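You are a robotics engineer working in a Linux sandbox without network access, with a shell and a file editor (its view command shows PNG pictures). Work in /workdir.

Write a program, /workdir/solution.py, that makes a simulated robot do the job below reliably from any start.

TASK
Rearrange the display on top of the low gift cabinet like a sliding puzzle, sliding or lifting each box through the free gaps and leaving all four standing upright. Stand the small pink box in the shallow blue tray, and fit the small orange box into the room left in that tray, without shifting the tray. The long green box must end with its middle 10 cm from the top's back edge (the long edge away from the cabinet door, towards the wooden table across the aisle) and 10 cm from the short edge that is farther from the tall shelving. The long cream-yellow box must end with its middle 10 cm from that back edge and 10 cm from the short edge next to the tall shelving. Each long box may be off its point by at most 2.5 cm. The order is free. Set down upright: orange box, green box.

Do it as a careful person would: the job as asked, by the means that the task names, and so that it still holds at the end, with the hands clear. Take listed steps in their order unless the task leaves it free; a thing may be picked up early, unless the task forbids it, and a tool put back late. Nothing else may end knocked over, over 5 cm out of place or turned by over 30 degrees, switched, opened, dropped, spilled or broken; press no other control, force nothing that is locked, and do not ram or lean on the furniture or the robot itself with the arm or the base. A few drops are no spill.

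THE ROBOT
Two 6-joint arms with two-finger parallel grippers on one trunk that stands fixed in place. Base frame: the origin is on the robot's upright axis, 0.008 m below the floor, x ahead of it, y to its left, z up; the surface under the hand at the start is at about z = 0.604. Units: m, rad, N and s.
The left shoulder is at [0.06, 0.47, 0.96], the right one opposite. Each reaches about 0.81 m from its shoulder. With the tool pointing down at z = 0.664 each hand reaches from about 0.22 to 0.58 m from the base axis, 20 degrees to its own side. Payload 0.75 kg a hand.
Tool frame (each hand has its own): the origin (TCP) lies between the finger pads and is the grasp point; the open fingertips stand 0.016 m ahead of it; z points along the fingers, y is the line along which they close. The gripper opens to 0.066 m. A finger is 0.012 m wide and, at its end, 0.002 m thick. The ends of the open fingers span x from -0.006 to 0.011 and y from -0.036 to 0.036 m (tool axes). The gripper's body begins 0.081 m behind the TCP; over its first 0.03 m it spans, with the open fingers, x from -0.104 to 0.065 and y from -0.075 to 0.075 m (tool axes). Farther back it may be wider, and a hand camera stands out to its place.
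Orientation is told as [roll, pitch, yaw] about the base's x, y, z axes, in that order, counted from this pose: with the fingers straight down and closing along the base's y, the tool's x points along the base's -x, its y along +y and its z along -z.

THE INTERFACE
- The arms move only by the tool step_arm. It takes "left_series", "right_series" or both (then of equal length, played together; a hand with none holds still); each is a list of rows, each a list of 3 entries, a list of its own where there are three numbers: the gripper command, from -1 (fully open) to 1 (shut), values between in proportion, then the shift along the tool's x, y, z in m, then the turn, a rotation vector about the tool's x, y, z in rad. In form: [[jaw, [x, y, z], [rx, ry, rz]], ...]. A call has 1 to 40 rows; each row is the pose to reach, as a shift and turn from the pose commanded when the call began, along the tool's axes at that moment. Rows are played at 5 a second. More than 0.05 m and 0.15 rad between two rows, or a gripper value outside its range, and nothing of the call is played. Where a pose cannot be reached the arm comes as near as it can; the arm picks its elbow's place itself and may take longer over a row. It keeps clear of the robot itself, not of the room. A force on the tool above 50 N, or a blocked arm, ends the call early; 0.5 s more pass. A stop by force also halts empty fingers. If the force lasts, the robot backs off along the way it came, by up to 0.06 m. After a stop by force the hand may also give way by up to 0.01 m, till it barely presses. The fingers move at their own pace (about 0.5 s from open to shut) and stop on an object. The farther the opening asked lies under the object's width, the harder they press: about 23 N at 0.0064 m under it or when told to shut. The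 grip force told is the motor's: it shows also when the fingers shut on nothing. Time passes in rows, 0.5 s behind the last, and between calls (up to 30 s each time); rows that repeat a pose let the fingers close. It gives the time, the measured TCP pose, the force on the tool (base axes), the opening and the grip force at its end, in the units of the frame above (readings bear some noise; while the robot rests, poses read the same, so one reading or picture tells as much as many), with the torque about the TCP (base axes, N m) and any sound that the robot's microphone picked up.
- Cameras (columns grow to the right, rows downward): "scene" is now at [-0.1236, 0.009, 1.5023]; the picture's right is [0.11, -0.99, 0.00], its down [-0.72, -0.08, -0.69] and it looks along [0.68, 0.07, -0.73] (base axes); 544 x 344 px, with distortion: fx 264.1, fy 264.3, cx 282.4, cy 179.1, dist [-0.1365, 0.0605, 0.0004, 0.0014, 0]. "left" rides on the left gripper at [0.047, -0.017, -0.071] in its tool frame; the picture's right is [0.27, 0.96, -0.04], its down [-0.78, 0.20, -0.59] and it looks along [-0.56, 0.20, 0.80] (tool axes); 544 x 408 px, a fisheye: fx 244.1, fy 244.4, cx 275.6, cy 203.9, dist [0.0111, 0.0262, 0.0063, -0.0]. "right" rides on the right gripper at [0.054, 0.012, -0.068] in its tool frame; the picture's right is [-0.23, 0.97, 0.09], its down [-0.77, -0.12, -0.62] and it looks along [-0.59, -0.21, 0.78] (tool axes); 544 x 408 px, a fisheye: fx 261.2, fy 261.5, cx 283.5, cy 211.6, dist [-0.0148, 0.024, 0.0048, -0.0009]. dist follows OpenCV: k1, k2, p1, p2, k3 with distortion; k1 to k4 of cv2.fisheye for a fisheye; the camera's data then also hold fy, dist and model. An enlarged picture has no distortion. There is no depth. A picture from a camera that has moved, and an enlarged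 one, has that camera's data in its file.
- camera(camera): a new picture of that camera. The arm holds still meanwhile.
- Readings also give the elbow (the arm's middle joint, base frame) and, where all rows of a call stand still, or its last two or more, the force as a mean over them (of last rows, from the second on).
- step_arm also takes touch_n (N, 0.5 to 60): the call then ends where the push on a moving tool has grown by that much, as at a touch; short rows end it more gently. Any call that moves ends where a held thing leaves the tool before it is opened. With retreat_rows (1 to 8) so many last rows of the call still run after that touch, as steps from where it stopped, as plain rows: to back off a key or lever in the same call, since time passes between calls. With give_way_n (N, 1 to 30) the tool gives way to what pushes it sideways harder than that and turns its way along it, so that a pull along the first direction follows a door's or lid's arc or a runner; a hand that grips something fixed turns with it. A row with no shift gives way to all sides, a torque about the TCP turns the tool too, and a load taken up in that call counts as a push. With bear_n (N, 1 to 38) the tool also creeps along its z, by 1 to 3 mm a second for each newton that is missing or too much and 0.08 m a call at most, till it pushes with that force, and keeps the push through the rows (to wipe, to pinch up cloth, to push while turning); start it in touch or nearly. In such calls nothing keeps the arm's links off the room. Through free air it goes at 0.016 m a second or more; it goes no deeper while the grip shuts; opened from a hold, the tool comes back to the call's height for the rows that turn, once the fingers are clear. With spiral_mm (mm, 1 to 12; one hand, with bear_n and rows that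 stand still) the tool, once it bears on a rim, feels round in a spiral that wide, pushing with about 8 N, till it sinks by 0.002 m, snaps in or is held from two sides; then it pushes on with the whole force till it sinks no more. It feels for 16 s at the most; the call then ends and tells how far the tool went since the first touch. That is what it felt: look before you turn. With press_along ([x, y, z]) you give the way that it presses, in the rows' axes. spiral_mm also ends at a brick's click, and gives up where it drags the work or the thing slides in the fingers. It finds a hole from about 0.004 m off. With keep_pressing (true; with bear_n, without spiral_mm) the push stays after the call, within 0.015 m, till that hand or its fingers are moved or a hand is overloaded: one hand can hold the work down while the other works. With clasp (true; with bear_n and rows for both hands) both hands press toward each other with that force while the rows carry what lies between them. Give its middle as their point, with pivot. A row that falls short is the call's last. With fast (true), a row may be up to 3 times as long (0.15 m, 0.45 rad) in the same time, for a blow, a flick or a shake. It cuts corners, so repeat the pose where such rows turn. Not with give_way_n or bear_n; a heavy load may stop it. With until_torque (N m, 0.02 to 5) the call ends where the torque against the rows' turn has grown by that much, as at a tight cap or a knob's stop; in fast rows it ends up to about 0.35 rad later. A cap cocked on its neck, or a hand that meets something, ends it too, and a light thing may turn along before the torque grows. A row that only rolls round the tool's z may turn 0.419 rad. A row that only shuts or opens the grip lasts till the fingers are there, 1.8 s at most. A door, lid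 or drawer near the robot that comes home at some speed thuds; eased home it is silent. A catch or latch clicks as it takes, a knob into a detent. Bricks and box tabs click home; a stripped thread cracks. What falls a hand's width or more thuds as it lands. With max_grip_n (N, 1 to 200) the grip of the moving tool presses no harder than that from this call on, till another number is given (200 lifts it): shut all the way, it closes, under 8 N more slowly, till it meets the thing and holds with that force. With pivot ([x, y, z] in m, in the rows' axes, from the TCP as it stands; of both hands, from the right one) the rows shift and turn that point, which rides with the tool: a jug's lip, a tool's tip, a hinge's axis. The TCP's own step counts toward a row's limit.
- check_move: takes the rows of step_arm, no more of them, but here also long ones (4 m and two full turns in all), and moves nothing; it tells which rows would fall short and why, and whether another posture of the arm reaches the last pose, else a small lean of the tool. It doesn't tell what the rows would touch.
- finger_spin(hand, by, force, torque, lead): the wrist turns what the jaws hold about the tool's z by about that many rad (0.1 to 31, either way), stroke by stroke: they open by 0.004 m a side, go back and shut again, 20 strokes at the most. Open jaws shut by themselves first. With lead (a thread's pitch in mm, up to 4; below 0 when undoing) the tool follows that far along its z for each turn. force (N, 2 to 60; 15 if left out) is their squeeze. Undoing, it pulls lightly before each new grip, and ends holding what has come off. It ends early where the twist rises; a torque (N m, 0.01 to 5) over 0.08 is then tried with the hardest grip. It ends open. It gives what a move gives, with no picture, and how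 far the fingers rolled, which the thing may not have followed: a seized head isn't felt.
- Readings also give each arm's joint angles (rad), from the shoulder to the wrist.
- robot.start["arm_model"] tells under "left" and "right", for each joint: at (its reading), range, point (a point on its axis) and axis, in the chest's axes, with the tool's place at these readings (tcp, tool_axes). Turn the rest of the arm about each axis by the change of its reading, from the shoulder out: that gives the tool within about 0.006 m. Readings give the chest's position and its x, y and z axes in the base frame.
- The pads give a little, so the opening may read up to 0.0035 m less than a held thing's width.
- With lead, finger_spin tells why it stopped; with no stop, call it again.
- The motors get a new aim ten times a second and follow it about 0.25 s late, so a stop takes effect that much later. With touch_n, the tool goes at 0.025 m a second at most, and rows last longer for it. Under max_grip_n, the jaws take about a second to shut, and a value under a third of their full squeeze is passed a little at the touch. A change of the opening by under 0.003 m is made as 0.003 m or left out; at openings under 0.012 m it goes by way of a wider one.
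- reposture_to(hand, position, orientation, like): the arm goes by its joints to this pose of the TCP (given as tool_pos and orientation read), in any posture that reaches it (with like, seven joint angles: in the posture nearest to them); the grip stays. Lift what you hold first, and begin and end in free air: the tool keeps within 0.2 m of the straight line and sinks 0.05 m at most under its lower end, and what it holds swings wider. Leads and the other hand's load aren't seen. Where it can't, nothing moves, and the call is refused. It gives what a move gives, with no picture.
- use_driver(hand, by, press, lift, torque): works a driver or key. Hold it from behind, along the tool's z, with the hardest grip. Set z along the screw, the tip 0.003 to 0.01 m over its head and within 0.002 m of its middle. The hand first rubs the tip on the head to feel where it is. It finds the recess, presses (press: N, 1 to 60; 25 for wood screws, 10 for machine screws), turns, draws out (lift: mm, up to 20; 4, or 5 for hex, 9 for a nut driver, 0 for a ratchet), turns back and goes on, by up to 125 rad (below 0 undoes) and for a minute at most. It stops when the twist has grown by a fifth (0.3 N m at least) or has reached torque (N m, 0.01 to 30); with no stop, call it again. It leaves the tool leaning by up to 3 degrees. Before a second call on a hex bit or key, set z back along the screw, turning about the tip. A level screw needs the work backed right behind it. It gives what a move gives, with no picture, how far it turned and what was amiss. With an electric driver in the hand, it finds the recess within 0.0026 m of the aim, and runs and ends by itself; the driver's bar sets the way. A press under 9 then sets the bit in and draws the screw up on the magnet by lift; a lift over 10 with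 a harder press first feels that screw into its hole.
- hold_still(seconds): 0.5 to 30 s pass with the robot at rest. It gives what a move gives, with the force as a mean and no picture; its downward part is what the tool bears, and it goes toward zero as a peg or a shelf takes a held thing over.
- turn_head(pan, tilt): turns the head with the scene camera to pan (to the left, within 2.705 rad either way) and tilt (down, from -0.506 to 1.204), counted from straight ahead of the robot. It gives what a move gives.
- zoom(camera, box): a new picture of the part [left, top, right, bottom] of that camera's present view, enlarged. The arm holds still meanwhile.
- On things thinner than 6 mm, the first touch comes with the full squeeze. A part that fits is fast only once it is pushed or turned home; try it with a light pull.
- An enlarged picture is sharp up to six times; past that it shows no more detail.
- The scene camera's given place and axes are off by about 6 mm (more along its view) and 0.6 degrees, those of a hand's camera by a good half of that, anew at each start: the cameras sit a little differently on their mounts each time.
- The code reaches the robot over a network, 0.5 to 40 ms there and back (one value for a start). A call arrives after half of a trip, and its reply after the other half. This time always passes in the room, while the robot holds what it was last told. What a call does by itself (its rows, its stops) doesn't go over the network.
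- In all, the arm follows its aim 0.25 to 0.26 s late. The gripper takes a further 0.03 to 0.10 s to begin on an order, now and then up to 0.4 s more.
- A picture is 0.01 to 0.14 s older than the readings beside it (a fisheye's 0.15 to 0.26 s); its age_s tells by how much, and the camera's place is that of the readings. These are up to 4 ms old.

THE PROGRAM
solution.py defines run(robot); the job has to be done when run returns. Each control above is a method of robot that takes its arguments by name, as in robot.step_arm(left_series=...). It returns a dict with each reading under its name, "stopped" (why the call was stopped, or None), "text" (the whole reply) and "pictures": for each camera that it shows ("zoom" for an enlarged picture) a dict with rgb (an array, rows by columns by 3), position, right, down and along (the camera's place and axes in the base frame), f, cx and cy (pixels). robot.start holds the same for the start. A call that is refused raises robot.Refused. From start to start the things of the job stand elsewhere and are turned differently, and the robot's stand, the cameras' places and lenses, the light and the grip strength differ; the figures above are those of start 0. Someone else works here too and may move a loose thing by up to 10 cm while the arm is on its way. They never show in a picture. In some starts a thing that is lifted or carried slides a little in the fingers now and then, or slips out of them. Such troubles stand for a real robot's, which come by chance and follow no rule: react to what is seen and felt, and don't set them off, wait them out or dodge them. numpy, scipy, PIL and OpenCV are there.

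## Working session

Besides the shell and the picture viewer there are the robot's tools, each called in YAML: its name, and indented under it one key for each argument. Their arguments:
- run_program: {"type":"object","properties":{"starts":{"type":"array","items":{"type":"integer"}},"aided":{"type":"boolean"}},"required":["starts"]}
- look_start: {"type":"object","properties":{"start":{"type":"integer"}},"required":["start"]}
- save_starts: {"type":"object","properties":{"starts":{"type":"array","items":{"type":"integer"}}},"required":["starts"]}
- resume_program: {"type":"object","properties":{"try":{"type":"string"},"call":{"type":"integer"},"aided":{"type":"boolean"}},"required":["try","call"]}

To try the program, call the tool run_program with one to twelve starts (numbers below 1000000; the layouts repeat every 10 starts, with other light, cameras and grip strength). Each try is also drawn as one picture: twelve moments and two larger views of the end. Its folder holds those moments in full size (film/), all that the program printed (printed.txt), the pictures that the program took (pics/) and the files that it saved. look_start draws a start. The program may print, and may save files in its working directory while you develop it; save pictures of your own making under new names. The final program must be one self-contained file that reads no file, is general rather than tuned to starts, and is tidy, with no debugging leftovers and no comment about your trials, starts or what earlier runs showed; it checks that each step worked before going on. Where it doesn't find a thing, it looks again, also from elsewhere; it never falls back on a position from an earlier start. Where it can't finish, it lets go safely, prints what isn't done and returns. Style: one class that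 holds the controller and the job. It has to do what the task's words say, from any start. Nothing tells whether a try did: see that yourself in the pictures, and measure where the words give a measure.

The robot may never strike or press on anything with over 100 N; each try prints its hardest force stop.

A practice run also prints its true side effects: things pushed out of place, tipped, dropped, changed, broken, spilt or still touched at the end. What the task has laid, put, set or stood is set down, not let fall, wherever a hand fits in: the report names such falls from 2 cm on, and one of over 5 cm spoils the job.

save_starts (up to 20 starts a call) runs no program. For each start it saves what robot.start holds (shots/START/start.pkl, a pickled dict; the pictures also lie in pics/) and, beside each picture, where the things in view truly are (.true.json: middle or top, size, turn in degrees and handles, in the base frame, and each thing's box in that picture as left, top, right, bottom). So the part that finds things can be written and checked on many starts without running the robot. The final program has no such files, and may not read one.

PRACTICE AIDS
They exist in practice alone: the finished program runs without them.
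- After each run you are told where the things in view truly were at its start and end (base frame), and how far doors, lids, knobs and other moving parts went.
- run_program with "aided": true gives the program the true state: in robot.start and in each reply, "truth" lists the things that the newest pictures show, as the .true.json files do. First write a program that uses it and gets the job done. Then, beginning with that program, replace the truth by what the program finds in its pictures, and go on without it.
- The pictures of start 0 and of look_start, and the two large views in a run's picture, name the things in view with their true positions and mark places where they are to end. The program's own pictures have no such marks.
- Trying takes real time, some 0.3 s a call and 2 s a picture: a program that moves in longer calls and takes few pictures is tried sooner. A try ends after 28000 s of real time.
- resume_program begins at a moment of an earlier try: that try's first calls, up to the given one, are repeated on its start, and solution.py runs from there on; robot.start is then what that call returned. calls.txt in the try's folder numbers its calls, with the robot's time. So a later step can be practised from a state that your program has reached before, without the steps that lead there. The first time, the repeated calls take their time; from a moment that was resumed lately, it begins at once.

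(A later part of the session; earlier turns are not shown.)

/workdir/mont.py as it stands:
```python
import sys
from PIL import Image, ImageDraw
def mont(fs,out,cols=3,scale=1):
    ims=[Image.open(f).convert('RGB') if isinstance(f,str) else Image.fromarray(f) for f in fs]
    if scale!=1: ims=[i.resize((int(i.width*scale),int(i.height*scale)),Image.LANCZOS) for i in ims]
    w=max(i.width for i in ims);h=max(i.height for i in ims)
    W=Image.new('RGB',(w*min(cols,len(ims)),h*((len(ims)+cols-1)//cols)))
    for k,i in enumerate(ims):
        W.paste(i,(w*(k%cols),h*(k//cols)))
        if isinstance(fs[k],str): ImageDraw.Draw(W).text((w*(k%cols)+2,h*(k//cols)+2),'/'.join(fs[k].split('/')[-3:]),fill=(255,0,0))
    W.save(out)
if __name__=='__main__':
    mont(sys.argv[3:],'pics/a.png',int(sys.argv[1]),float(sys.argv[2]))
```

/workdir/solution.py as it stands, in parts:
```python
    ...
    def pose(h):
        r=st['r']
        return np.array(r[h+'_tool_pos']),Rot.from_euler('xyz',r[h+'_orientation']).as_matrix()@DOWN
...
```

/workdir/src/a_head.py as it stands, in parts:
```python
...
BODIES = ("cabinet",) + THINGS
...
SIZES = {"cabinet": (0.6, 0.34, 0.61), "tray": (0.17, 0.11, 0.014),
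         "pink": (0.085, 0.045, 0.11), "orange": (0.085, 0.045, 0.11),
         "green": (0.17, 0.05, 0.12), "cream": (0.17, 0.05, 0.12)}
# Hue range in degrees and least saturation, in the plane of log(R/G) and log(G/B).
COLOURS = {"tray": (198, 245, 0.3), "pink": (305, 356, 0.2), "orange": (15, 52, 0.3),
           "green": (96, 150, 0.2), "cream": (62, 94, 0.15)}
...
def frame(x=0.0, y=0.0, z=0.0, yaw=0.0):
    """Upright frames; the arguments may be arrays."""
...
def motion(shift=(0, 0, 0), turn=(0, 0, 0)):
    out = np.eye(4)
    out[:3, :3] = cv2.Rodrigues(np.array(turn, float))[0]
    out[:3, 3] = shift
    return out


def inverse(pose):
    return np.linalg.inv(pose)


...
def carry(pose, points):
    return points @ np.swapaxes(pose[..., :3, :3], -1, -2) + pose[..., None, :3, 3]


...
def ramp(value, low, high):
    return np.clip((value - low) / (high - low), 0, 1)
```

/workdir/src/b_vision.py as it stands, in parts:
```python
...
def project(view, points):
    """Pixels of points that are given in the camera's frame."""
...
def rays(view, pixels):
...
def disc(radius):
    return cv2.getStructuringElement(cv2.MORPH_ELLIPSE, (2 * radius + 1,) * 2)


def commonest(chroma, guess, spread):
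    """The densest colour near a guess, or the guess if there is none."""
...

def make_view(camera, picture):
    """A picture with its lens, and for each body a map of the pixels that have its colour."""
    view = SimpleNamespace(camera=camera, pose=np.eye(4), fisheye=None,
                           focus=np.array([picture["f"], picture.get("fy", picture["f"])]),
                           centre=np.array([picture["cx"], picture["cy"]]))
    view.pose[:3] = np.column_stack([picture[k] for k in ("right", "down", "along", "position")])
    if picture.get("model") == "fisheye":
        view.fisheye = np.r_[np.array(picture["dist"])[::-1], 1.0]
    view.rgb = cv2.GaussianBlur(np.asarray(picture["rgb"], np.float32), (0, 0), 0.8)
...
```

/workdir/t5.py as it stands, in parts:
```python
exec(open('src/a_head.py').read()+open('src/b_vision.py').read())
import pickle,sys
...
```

View /workdir/pics/a.png

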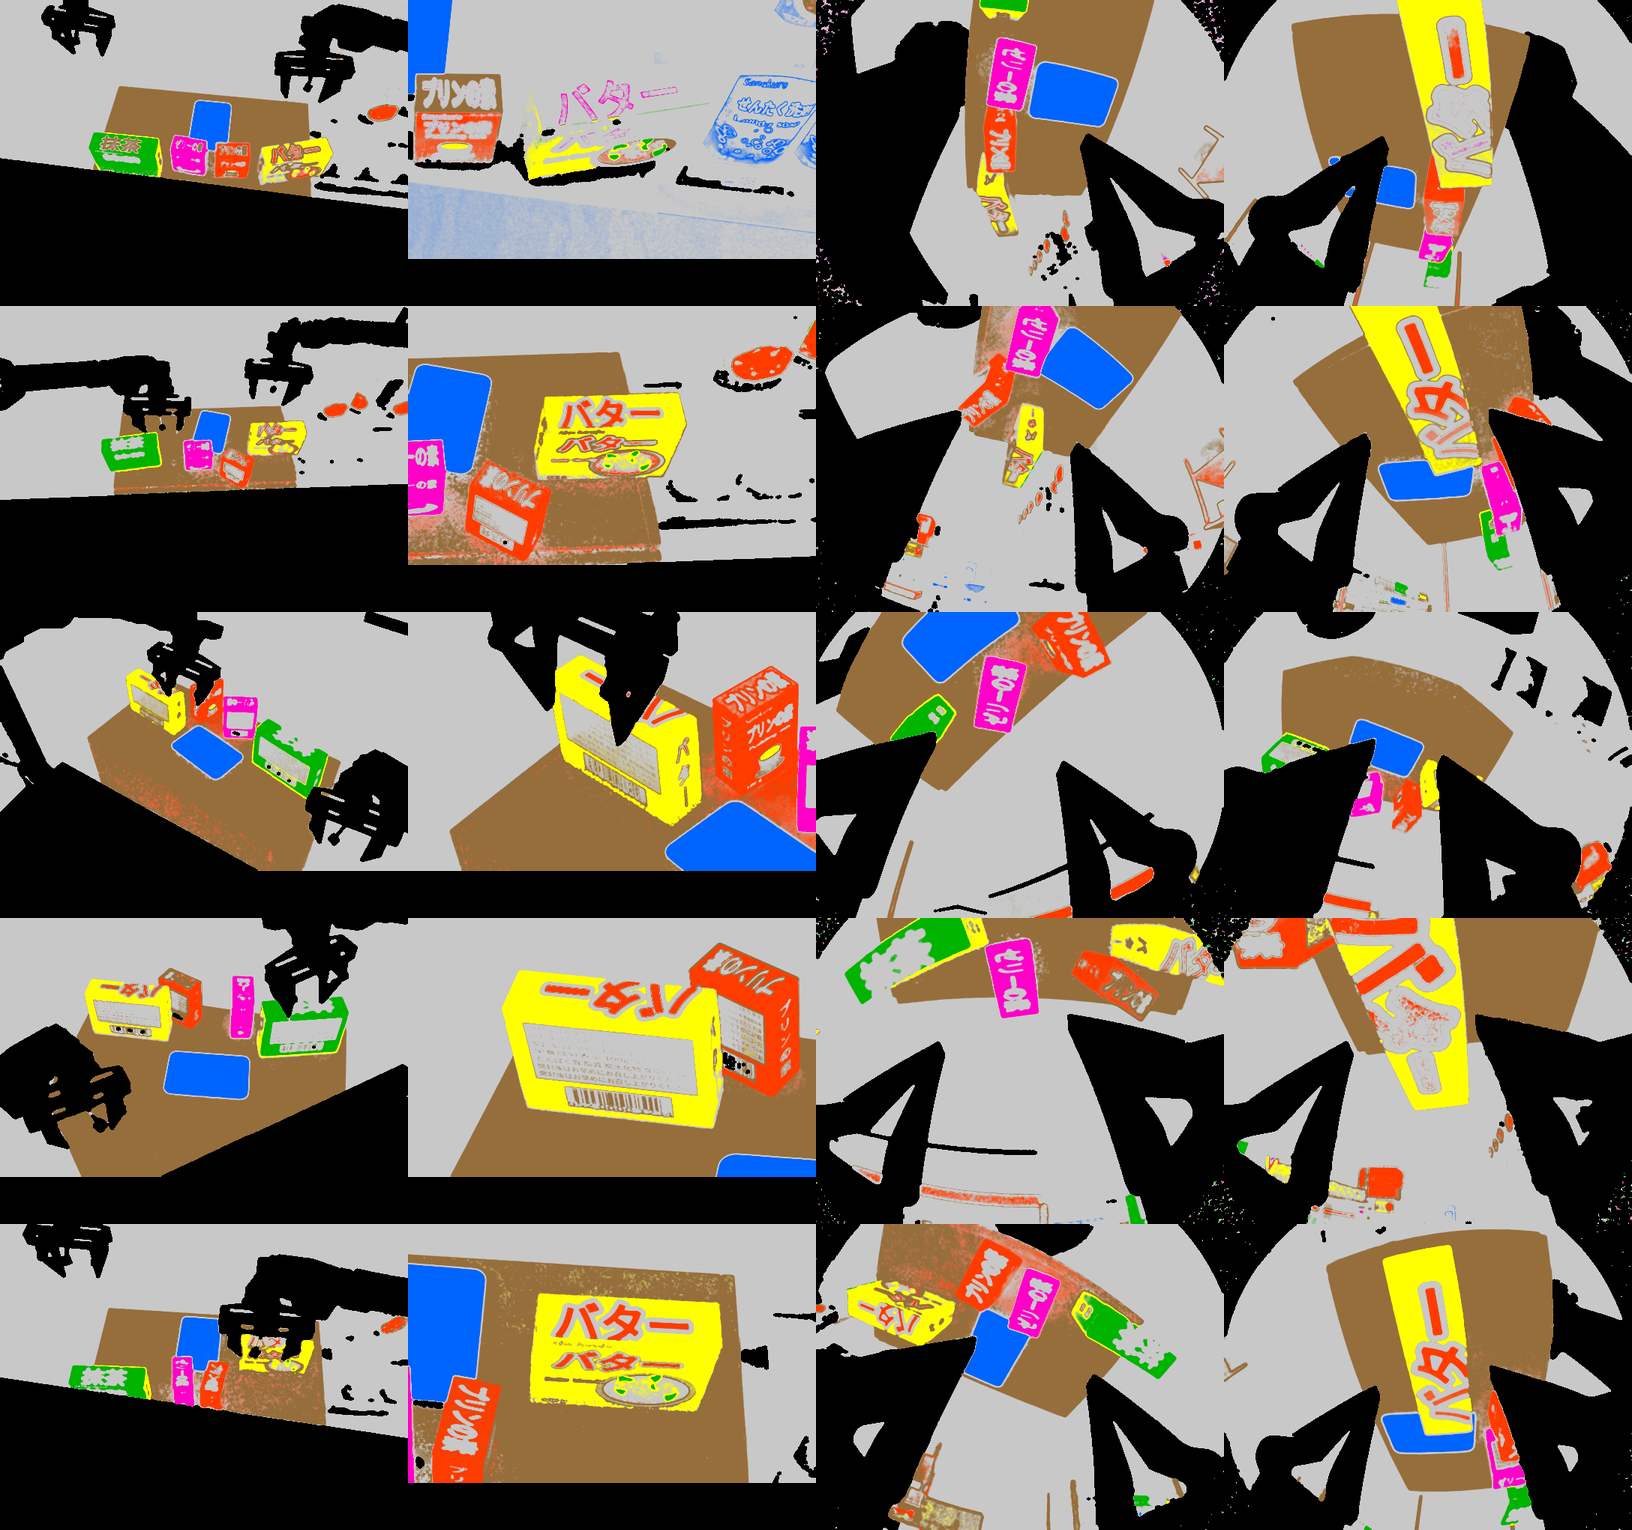

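```bash
cd /workdir; python3 - <<'E'
s=open('src/b_vision.py').read()
i=s.index('def make_view')
s=s[:i]+'''def plain_colours(rgb):
    """Chroma of every pixel, and that of the bright and even ones alone."""
    logs, light = np.log(rgb + 8), rgb.mean(2)
    chroma = -np.diff(logs, axis=2)
    rough = cv2.morphologyEx(logs[..., 1], cv2.MORPH_GRADIENT, disc(2))
    return chroma, (rough < 0.1) & (light > 0.55 * np.percentile(light, 90))


def find_palette(pictures):
    """How one camera shows the grey floor and the cabinet's wood."""
    colours, lights = [], []
    for picture in pictures:
        rgb = cv2.GaussianBlur(np.asarray(picture["rgb"], np.float32), (0, 0), 1.0)
        chroma, plain = plain_colours(rgb)
        colours.append(chroma[plain])
        lights.append(rgb.mean(2)[plain])
    grey = commonest(colours[0], (0.0, -0.03), 0.2)
    colours, lights = np.vstack(colours), np.concatenate(lights)
    cooler = commonest(colours, grey - (0.16, 0.18), 0.11)
    if np.mean(np.linalg.norm(colours - cooler, axis=1) < 0.03) > 0.08:
        grey = cooler
    wood = commonest(colours, grey + (0.16, 0.18), 0.11)
    wooden = np.linalg.norm(colours - wood, axis=1) < 0.04
    level = np.percentile(lights[wooden] if wooden.sum() > 300 else lights, 75)
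    return SimpleNamespace(grey=grey, wood=wood - grey, level=level)


def make_view(camera, picture, palette):
    """A picture with its lens, and for each body a map of the pixels that have its colour."""
    view = SimpleNamespace(camera=camera, pose=np.eye(4), fisheye=None,
                           focus=np.array([picture["f"], picture.get("fy", picture["f"])]),
                           centre=np.array([picture["cx"], picture["cy"]]))
    view.pose[:3] = np.column_stack([picture[k] for k in ("right", "down", "along", "position")])
    if picture.get("model") == "fisheye":
        view.fisheye = np.r_[np.array(picture["dist"])[::-1], 1.0]
    view.rgb = cv2.GaussianBlur(np.asarray(picture["rgb"], np.float32), (0, 0), 0.8)
    chroma, view.plain = plain_colours(view.rgb)
    chroma, wood, light = chroma - palette.grey, palette.wood, view.rgb.mean(2) / palette.level
    strength = np.linalg.norm(chroma, axis=2)
    # Shade deepens the wood's colour, and bright light pales the orange box's.
    warmth = chroma @ wood / (wood @ wood)
    excess = warmth - np.interp(light, (0.5, 0.8, 1.0), (2.0, 1.7, 1.45))
    redness = chroma @ np.array([wood[1], -wood[0]]) / np.linalg.norm(wood)
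    leeway = np.interp(light, (0.6, 1.0), (0.1, 0.05))
    wooden = (ramp(redness - leeway, 0.015, -0.015) * ramp(redness, -0.065, -0.035)
              * ramp(warmth, 0.35, 0.65) * ramp(excess, 0.15, -0.15))
    dark = ((light < 0.47) & (strength < 0.16) & (wooden < 0.5)) | (light < 0.2)
    view.robot = cv2.morphologyEx(dark.astype(np.uint8), cv2.MORPH_OPEN, disc(2)).astype(np.float32)
    tint = chroma - 0.15 * wood
    hue = np.degrees(np.arctan2(tint[..., 1], tint[..., 0])) % 360
    maps = {name: ramp(hue, low - 3, low + 3) * ramp(hue, high + 3, high - 3) * (1 - wooden)
            * ramp(strength, 0.75 * least, 1.25 * least) for name, (low, high, least) in COLOURS.items()}
    maps["cabinet"] = wooden
    maps["room"] = np.clip(1 - sum(maps.values()), 0, 1)
    view.maps = {name: (m * (1 - view.robot)).astype(np.float32) for name, m in maps.items()}
    return view


# ---------------------------------------------------------------- fitting the wire model
# A solid is the 4 x 4 matrix that takes the unit cube about the origin to a body.

def cube_edges(count=48):
    """Points along the unit cube's edges, with the edge's direction and its two faces' normals."""
    rows, axes = [], np.eye(3)
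    for axis, a, b in itertools.product(range(3), (-1, 1), (-1, 1)):
        first, second = a * axes[(axis + 1) % 3], b * axes[(axis + 2) % 3]
        rows += [((first + second) / 2 + t * axes[axis], axes[axis], first, second)
                 for t in np.linspace(-0.46, 0.46, count)]
    return np.array(rows).transpose(1, 0, 2)


EDGES = cube_edges()


def cast(solids, eye, directions):
    """For each solid, how many lengths of each direction lie between the eye and it."""
    depths = []
    for name, solid in solids.items():
        back = inverse(solid)
        start, step = carry(back, eye[None]), directions @ back[:3, :3].T + 1e-12
        near = (-0.5 * np.sign(step) - start) / step
        enter, leave = near.max(-1), (near + 1 / np.abs(step)).min(-1)
        hit = (enter < leave) & (enter > 0)
        if name == "tray":
            opening = (np.abs(start + step * enter[..., None])[..., :2] < 0.47).all(-1)
            enter = np.where(opening, leave - 1e-4, enter)
        depths.append(np.where(hit, enter, np.inf))
    return np.array(depths)


def first_hit(solids, eye, directions):
    depths = cast(solids, eye, directions)
    return np.where(np.isinf(depths.min(0)), "room", np.array(list(solids))[depths.argmin(0)])


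def outline(view, camera, solids, name):
    """Sample points on the edges of one body that the view should show."""
    points, along, first, second = EDGES
    local = inverse(camera) @ solids[name]
    eye = inverse(local)[:3, 3]
    faces = (first @ eye > 0.5).astype(int) + (second @ eye > 0.5)
    spots = carry(local, points)
    pixels = project(view, spots)
    tangent = project(view, carry(local, points + 1e-3 * along)) - pixels
    speed = np.linalg.norm(tangent, axis=1) + 1e-9
    normal = tangent[:, ::-1] * (1, -1) / speed[:, None]
    normal *= np.sign(np.sum(normal * (pixels - project(view, carry(local, 0.99 * points))), 1))[:, None]
    spaced = np.diff(np.cumsum(np.minimum(4 * speed, 1)) // 1, prepend=0) > 0
    keep = (faces > 0) & spaced & (spots[:, 2] > 0.3 * np.linalg.norm(spots, axis=1))
    keep &= ((pixels > 3) & (pixels < np.array(view.rgb.shape[1::-1]) - 4)).all(1)
    if name == "tray":
        keep &= (along[:, 2] == 0) & (faces == 1) & (np.abs(np.sum(points * along, 1)) < 0.38)
    if name == "cabinet":
        keep &= points[:, 2] > 0.49
    index = np.flatnonzero(keep)
    others = {k: s for k, s in solids.items() if k != name}
    if others:
        depth = cast(others, camera[:3, 3], spots[index] @ camera[:3, :3].T)
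        if name != "cabinet" and "cabinet" in others:
            depth[list(others).index("cabinet")] = np.inf
        index = index[(1 - depth.min(0)) * np.linalg.norm(spots[index], axis=1) < 0.002]
    beyond = rays(view, pixels[index] + 3 * normal[index]) @ camera[:3, :3].T
    return SimpleNamespace(view=view, name=name, points=points[index], pixels=pixels[index],
                           normal=normal[index], crease=faces[index] == 2,
                           behind=first_hit(solids, camera[:3, 3], beyond))


def profile(edge, blur):
    """How much the picture looks like the body's edge at each offset along the samples' normals."""
    view, step = edge.view, max(0.5, blur / 3)
    window = int(round(max(blur, 4) / step))
    reach = 10 + window
    grid = edge.pixels[:, None] + edge.normal[:, None] * step * np.arange(0.5 - reach, reach)[:, None]

    def sample(image):
        return cv2.remap(image, grid.astype(np.float32), None, cv2.INTER_LINEAR)

    def sides(values):
        sums = np.pad(np.cumsum(values, 1), ((0, 0), (1, 0))) / window
        middle = sums[:, window:-window]
        return middle - sums[:, :-2 * window], sums[:, 2 * window:] - middle

    inside, spill = sides(sample(view.maps[edge.name]))
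    outside = np.zeros_like(inside)
    for name in set(edge.behind) & set(view.maps):
        chosen = edge.behind == name
        outside[chosen] = sides(sample(view.maps[name]))[1][chosen]
    hidden = sum(sides(sample(view.robot)))
    score = np.clip(inside - spill, 0, 1) * (0.15 + 0.85 * outside) * ramp(hidden, 0.4, 0.1)
    if blur < 3:
        change = np.linalg.norm(np.diff(sample(view.rgb), axis=1), axis=2)[:, window - 1:1 - window] / step
        peak = (change / (ndimage.maximum_filter1d(change, 5, axis=1) + 1e-6)) ** 4
        crease = 0.5 * inside * spill * ramp(change, 3, 15)
        score = np.where(edge.crease[:, None], crease, 1.5 * score * change / (change + 8)) * peak
    else:
        score = np.where(edge.crease[:, None], 0, score ** 2)
    edge.offsets, edge.score, edge.open = step * np.arange(-10, 11), score, hidden[:, 10] < 0.1


def match(edge, moved, blur):
    """For each sample, the offset of the nearest likely edge and the trust in it."""
    weight = edge.score * np.exp(-0.5 * ((edge.offsets - moved[:, None]) / blur) ** 2)
    total = weight.sum(1) + 1e-9
    return weight @ edge.offsets / total, total / (total + 0.3)


def fit(state, priors, views, build, blurs, names=BODIES):
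    """Moves the state's entries that have a (mean, spread) prior till the model's edges meet the views'.

    build(state) gives the solids and each view's camera. Returns the new state, the spreads that are left
    and the sampled edges.
    """
    state = {key: np.array(value, float) for key, value in state.items()}
    slots = [(key, i) for key, (_, spread) in priors.items() for i in np.flatnonzero(spread)]
    mean, spread = np.array([(priors[key][0][i], priors[key][1][i]) for key, i in slots]).T

    def offsets(edges):
        solids, cameras = build(state)
        backs = inverse(np.array(cameras))
        return np.concatenate([np.sum((project(e.view, carry(backs[e.index] @ solids[e.name], e.points))
                                       - e.pixels) * e.normal, 1) for e in edges])

    edges, hessian = [], np.eye(len(slots))
    for blur in blurs:
        solids, cameras = build(state)
        edges = []
        for (index, view), name in itertools.product(enumerate(views), names):
            edge = outline(view, cameras[index], solids, name)
            if len(edge.points):
                edge.index = index
                profile(edge, blur)
                edges.append(edge)
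        if not edges:
            break
        columns = []
        for (key, i), size in zip(slots, spread):
            state[key][i] += 1e-3 * size
            columns.append(1e3 * offsets(edges))
            state[key][i] -= 1e-3 * size
        slope = np.column_stack(columns)
        drift = (np.array([state[key][i] for key, i in slots]) - mean) / spread
        change, cuts = np.zeros(len(slots)), np.cumsum([len(e.points) for e in edges])[:-1]
        for _ in range(8):
            for edge, moved in zip(edges, np.split(slope @ change, cuts)):
                edge.found, edge.trust = match(edge, moved, blur)
            weighted = slope.T * np.concatenate([e.trust for e in edges]) / (4 + blur ** 2)
            hessian = weighted @ slope + np.eye(len(slots))
            change = np.linalg.solve(hessian, weighted @ np.concatenate([e.found for e in edges]) - drift)
        for (key, i), value in zip(slots, change * spread):
            state[key][i] += value
    doubt = {key: np.zeros(len(state[key])) for key in priors}
    for (key, i), value in zip(slots, np.sqrt(np.diag(inverse(hessian))) * spread):
        doubt[key][i] = value
    return SimpleNamespace(state=state, doubt=doubt, edges=edges)


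def support(edges, name=None, camera=None):
    """How many outline samples are in plain sight, and the share of them that lies on an edge."""
    trust = [e.trust[e.open & ~e.crease] for e in edges
             if name in (None, e.name) and camera in (None, e.view.camera)]
    trust = np.concatenate(trust + [np.zeros(0)])
    return len(trust), float(np.sum(trust > 0.5) / max(len(trust), 1))
'''
open('src/b_vision.py','w').write(s)
s=open('src/a_head.py').read().replace('(15, 52, 0.3)','(15, 52, 0.24)');open('src/a_head.py','w').write(s)
E
cat > dev.py <<'E'
import glob,pickle,sys,time
for _f in sorted(glob.glob('src/[a-y]_*.py')): exec(compile(open(_f).read(),_f,'exec'))
from mont import mont
np.set_printoptions(precision=1,suppress=True,linewidth=220)
col={'cabinet':(150,110,60),'pink':(255,0,200),'tray':(0,100,255),'orange':(255,60,0),'cream':(255,255,0),'green':(0,180,0),'room':(200,200,200)}
NAME={'gift':'cabinet','jelly':'pink','coin':'tray','pudding':'orange','butter':'cream','matcha':'green'}
def show(v): return np.clip(sum(v.maps[n][...,None]*np.array(c) for n,c in col.items()),0,255).astype(np.uint8)
def tru(T): return {NAME[t['name'].split()[0]]:t for t in T if t['name'].split()[0] in NAME and 'door' not in t['name']}
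def draw(v,edges,k=1.5):
    im=cv2.resize(v.rgb.astype(np.uint8),None,fx=k,fy=k,interpolation=cv2.INTER_CUBIC)
    for e in edges:
        if e.view is v:
            for p,t,o,c in zip(e.pixels,e.trust,e.open,e.crease):
                if o: cv2.circle(im,tuple(int(x) for x in ((p+.5)*k*16-8)),16,((0,255,255) if c else (0,0,0)) if t>.5 else (255,0,0),-1,cv2.LINE_AA,4)
    return im
E
cat > t7.py <<'E'
from dev import *
out={}
for st in map(int,sys.argv[1:]):
    L=pickle.load(open(f'runs/005_start{st}/log.pkl','rb')); T=tru(L[0]['truth'])
    s=T['cabinet']['size'][0]/.56; z=T['cabinet']['top'][2]
    views=[]
    for c,keys in (('scene',('scene','zoom')),('left',('left',)),('right',('right',))):
        P=[];last=None;prev=None
        for r in L:
            if 'left_tool_pos' in r: prev=last;last=r
            P+=[(k,p,last,prev) for k,p in r['pictures'].items() if k in keys]
        pal=find_palette([p[1] for p in P[:3]])
        for k,p,r,pr in (P[4:] if c=='scene' else P[1:-4]):
            v=make_view(c,p,pal); v.r=r; v.pr=pr; v.key='scene' if c=='scene' else f'v{len(views)}'; views.append(v)
    state={n:np.array([*t['centre'][:2],np.radians(t['yaw'])]) for n,t in T.items() if n!='cabinet'}
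    a=np.radians(T['cabinet']['yaw']); state['cabinet']=np.array([*(T['cabinet']['top'][:2]-0.01*s*np.array([-np.sin(a),np.cos(a)])),a])
    pri={n:(state[n].copy(),np.array([.0003,.0003,.005])) for n in BODIES}
    pri['cabinet'][1][:2]=.003
    for n in BODIES: state['s'+n]=np.array(SIZES[n]); pri['s'+n]=(state['s'+n].copy(),np.array([.002,.002,.002*(n!='cabinet')]))
    for v in views: state[v.key]=np.zeros(6); pri[v.key]=(np.zeros(6),np.array([.007]*3+[.01 if v.key=='scene' else .06]*3))
    def build(x):
        so={}
        for n in BODIES:
            d=x['s'+n]*s; so[n]=frame(x[n][0],x[n][1],z+d[2]/2*(-1 if n=='cabinet' else 1),x[n][2])@np.diag([*d,1])
        cams=[]
        for v in vs:
            M=motion((0,0,0),x[v.key][3:])@v.pose; M[:3,3]=v.pose[:3,3]+x[v.key][:3]; cams.append(M)
        return so,cams
    t=time.time()
    for v in views:
        vs=[v]; state=fit(state,{v.key:pri[v.key]},vs,build,(20,12,7,4,2)).state
    print('time',(time.time()-t)/len(views))
    vs=views; F=fit(state,pri,vs,build,(2,1,1)); x=F.state
    print(st,'sizes',{n:(x['s'+n]*1e3) for n in BODIES},'cab',(x['cabinet']-pri['cabinet'][0])*1e3,'head',x['scene'][:3]*1e3,np.degrees(x['scene'][3:]))
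    cams=build(x)[1]
    out[st]=[dict(h=v.camera,given=v.pose,true=M,r={k:a for k,a in v.r.items() if k.startswith(v.camera)},pr=v.pr[v.camera+'_joint angles'],doubt=F.doubt[v.key],sup=support([e for e in F.edges if e.view is v])) for v,M in zip(views,cams) if v.camera!='scene']
    if len(sys.argv)==2:
        for v in views[4:]: print(v.camera,x[v.key][:3]*1e3,np.degrees(x[v.key][3:]),F.doubt[v.key]*1e3,'%d %.2f'%support([e for e in F.edges if e.view is v]))
        mont([draw(views[i],F.edges) for i in (0,1,4,5,8,11)],'pics/a.png',2)
    else: print('  support',np.array([o['sup'][1]*100 for o in out[st]]).astype(int))
pickle.dump(out,open('handerr.pkl','wb'))
E
python3 t7.py 4
```

```text
time 0.0329453568709524
4 sizes {'cabinet': array([599.4, 331.6, 610. ]), 'tray': array([168.8, 109.2,  15.3]), 'pink': array([ 84.3,  43.9, 111.2]), 'orange': array([ 83.9,  44.7, 110.5]), 'green': array([169.6,  49.7, 120.9]), 'cream': array([169.1,  48.5, 122. ])} cab [-3.3  0.2 -2.7] head [-6.2 -0.8  2.1] [ 0.5  0.5 -0.2]
left [ 1.  -2.3 -0.4] [ 0.9 -1.8 -1.9] [1.2 1.8 1.  5.9 4.2 4.5] 162 0.90
left [-0.1 -3.5  0.6] [ 1.1 -2.  -2.2] [0.7 2.5 0.7 8.4 3.2 3.6] 151 0.87
left [ 0.2 -2.1  0. ] [ 0.8 -1.9 -2.1] [0.7 1.2 0.8 5.3 3.4 3.8] 173 0.90
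left [ 0.9 -0.2 -0.4] [ 1.6 -1.2 -1.8] [1.1 1.2 0.8 3.9 3.8 2.6] 237 0.95
left [-0.4  0.2 -0.2] [ 1.4 -1.6 -2.3] [0.6 0.5 0.5 2.5 3.  2.3] 268 0.92
left [ 0.   0.2 -0.2] [ 1.4 -1.4 -2.1] [0.7 0.7 0.6 3.  3.  2.3] 275 0.96
left [-3.6 -0.3 -0.9] [ 1.8 -1.6 -2.4] [1.  0.9 0.6 2.3 3.4 1.8] 363 0.81
left [-2.6 -0.8 -1.4] [ 1.8 -1.4 -2.6] [0.8 0.7 0.6 2.  3.4 2.1] 381 0.86
left [-3.5 -0.3 -1.2] [ 1.8 -1.4 -2.5] [0.9 0.8 0.6 2.1 3.3 2. ] 356 0.85
left [-0.6 -0.7 -0.4] [ 2.1 -0.6 -1.5] [1.  0.8 0.6 2.5 3.6 1.7] 306 0.94
left [-2.3 -0.3 -0.9] [ 2.  -1.1 -2. ] [0.5 0.5 0.5 2.3 2.8 1.6] 321 0.84
left [-1.8 -0.4 -0.3] [ 2.  -0.9 -1.8] [0.6 0.6 0.5 2.3 3.1 1.6] 320 0.89
left [-2.  -2.8 -1.4] [ 2.1  0.  -1.7] [0.9 1.2 0.9 4.6 3.4 3.1] 204 0.86
left [-2.   3.7 -1.6] [ 0.8 -0.1 -2. ] [0.6 1.8 0.7 7.  2.8 3.4] 174 0.89
left [-2.2 -0.4 -1.5] [ 1.5 -0.1 -2.4] [0.6 1.  0.7 4.2 2.9 2.8] 198 0.86
```

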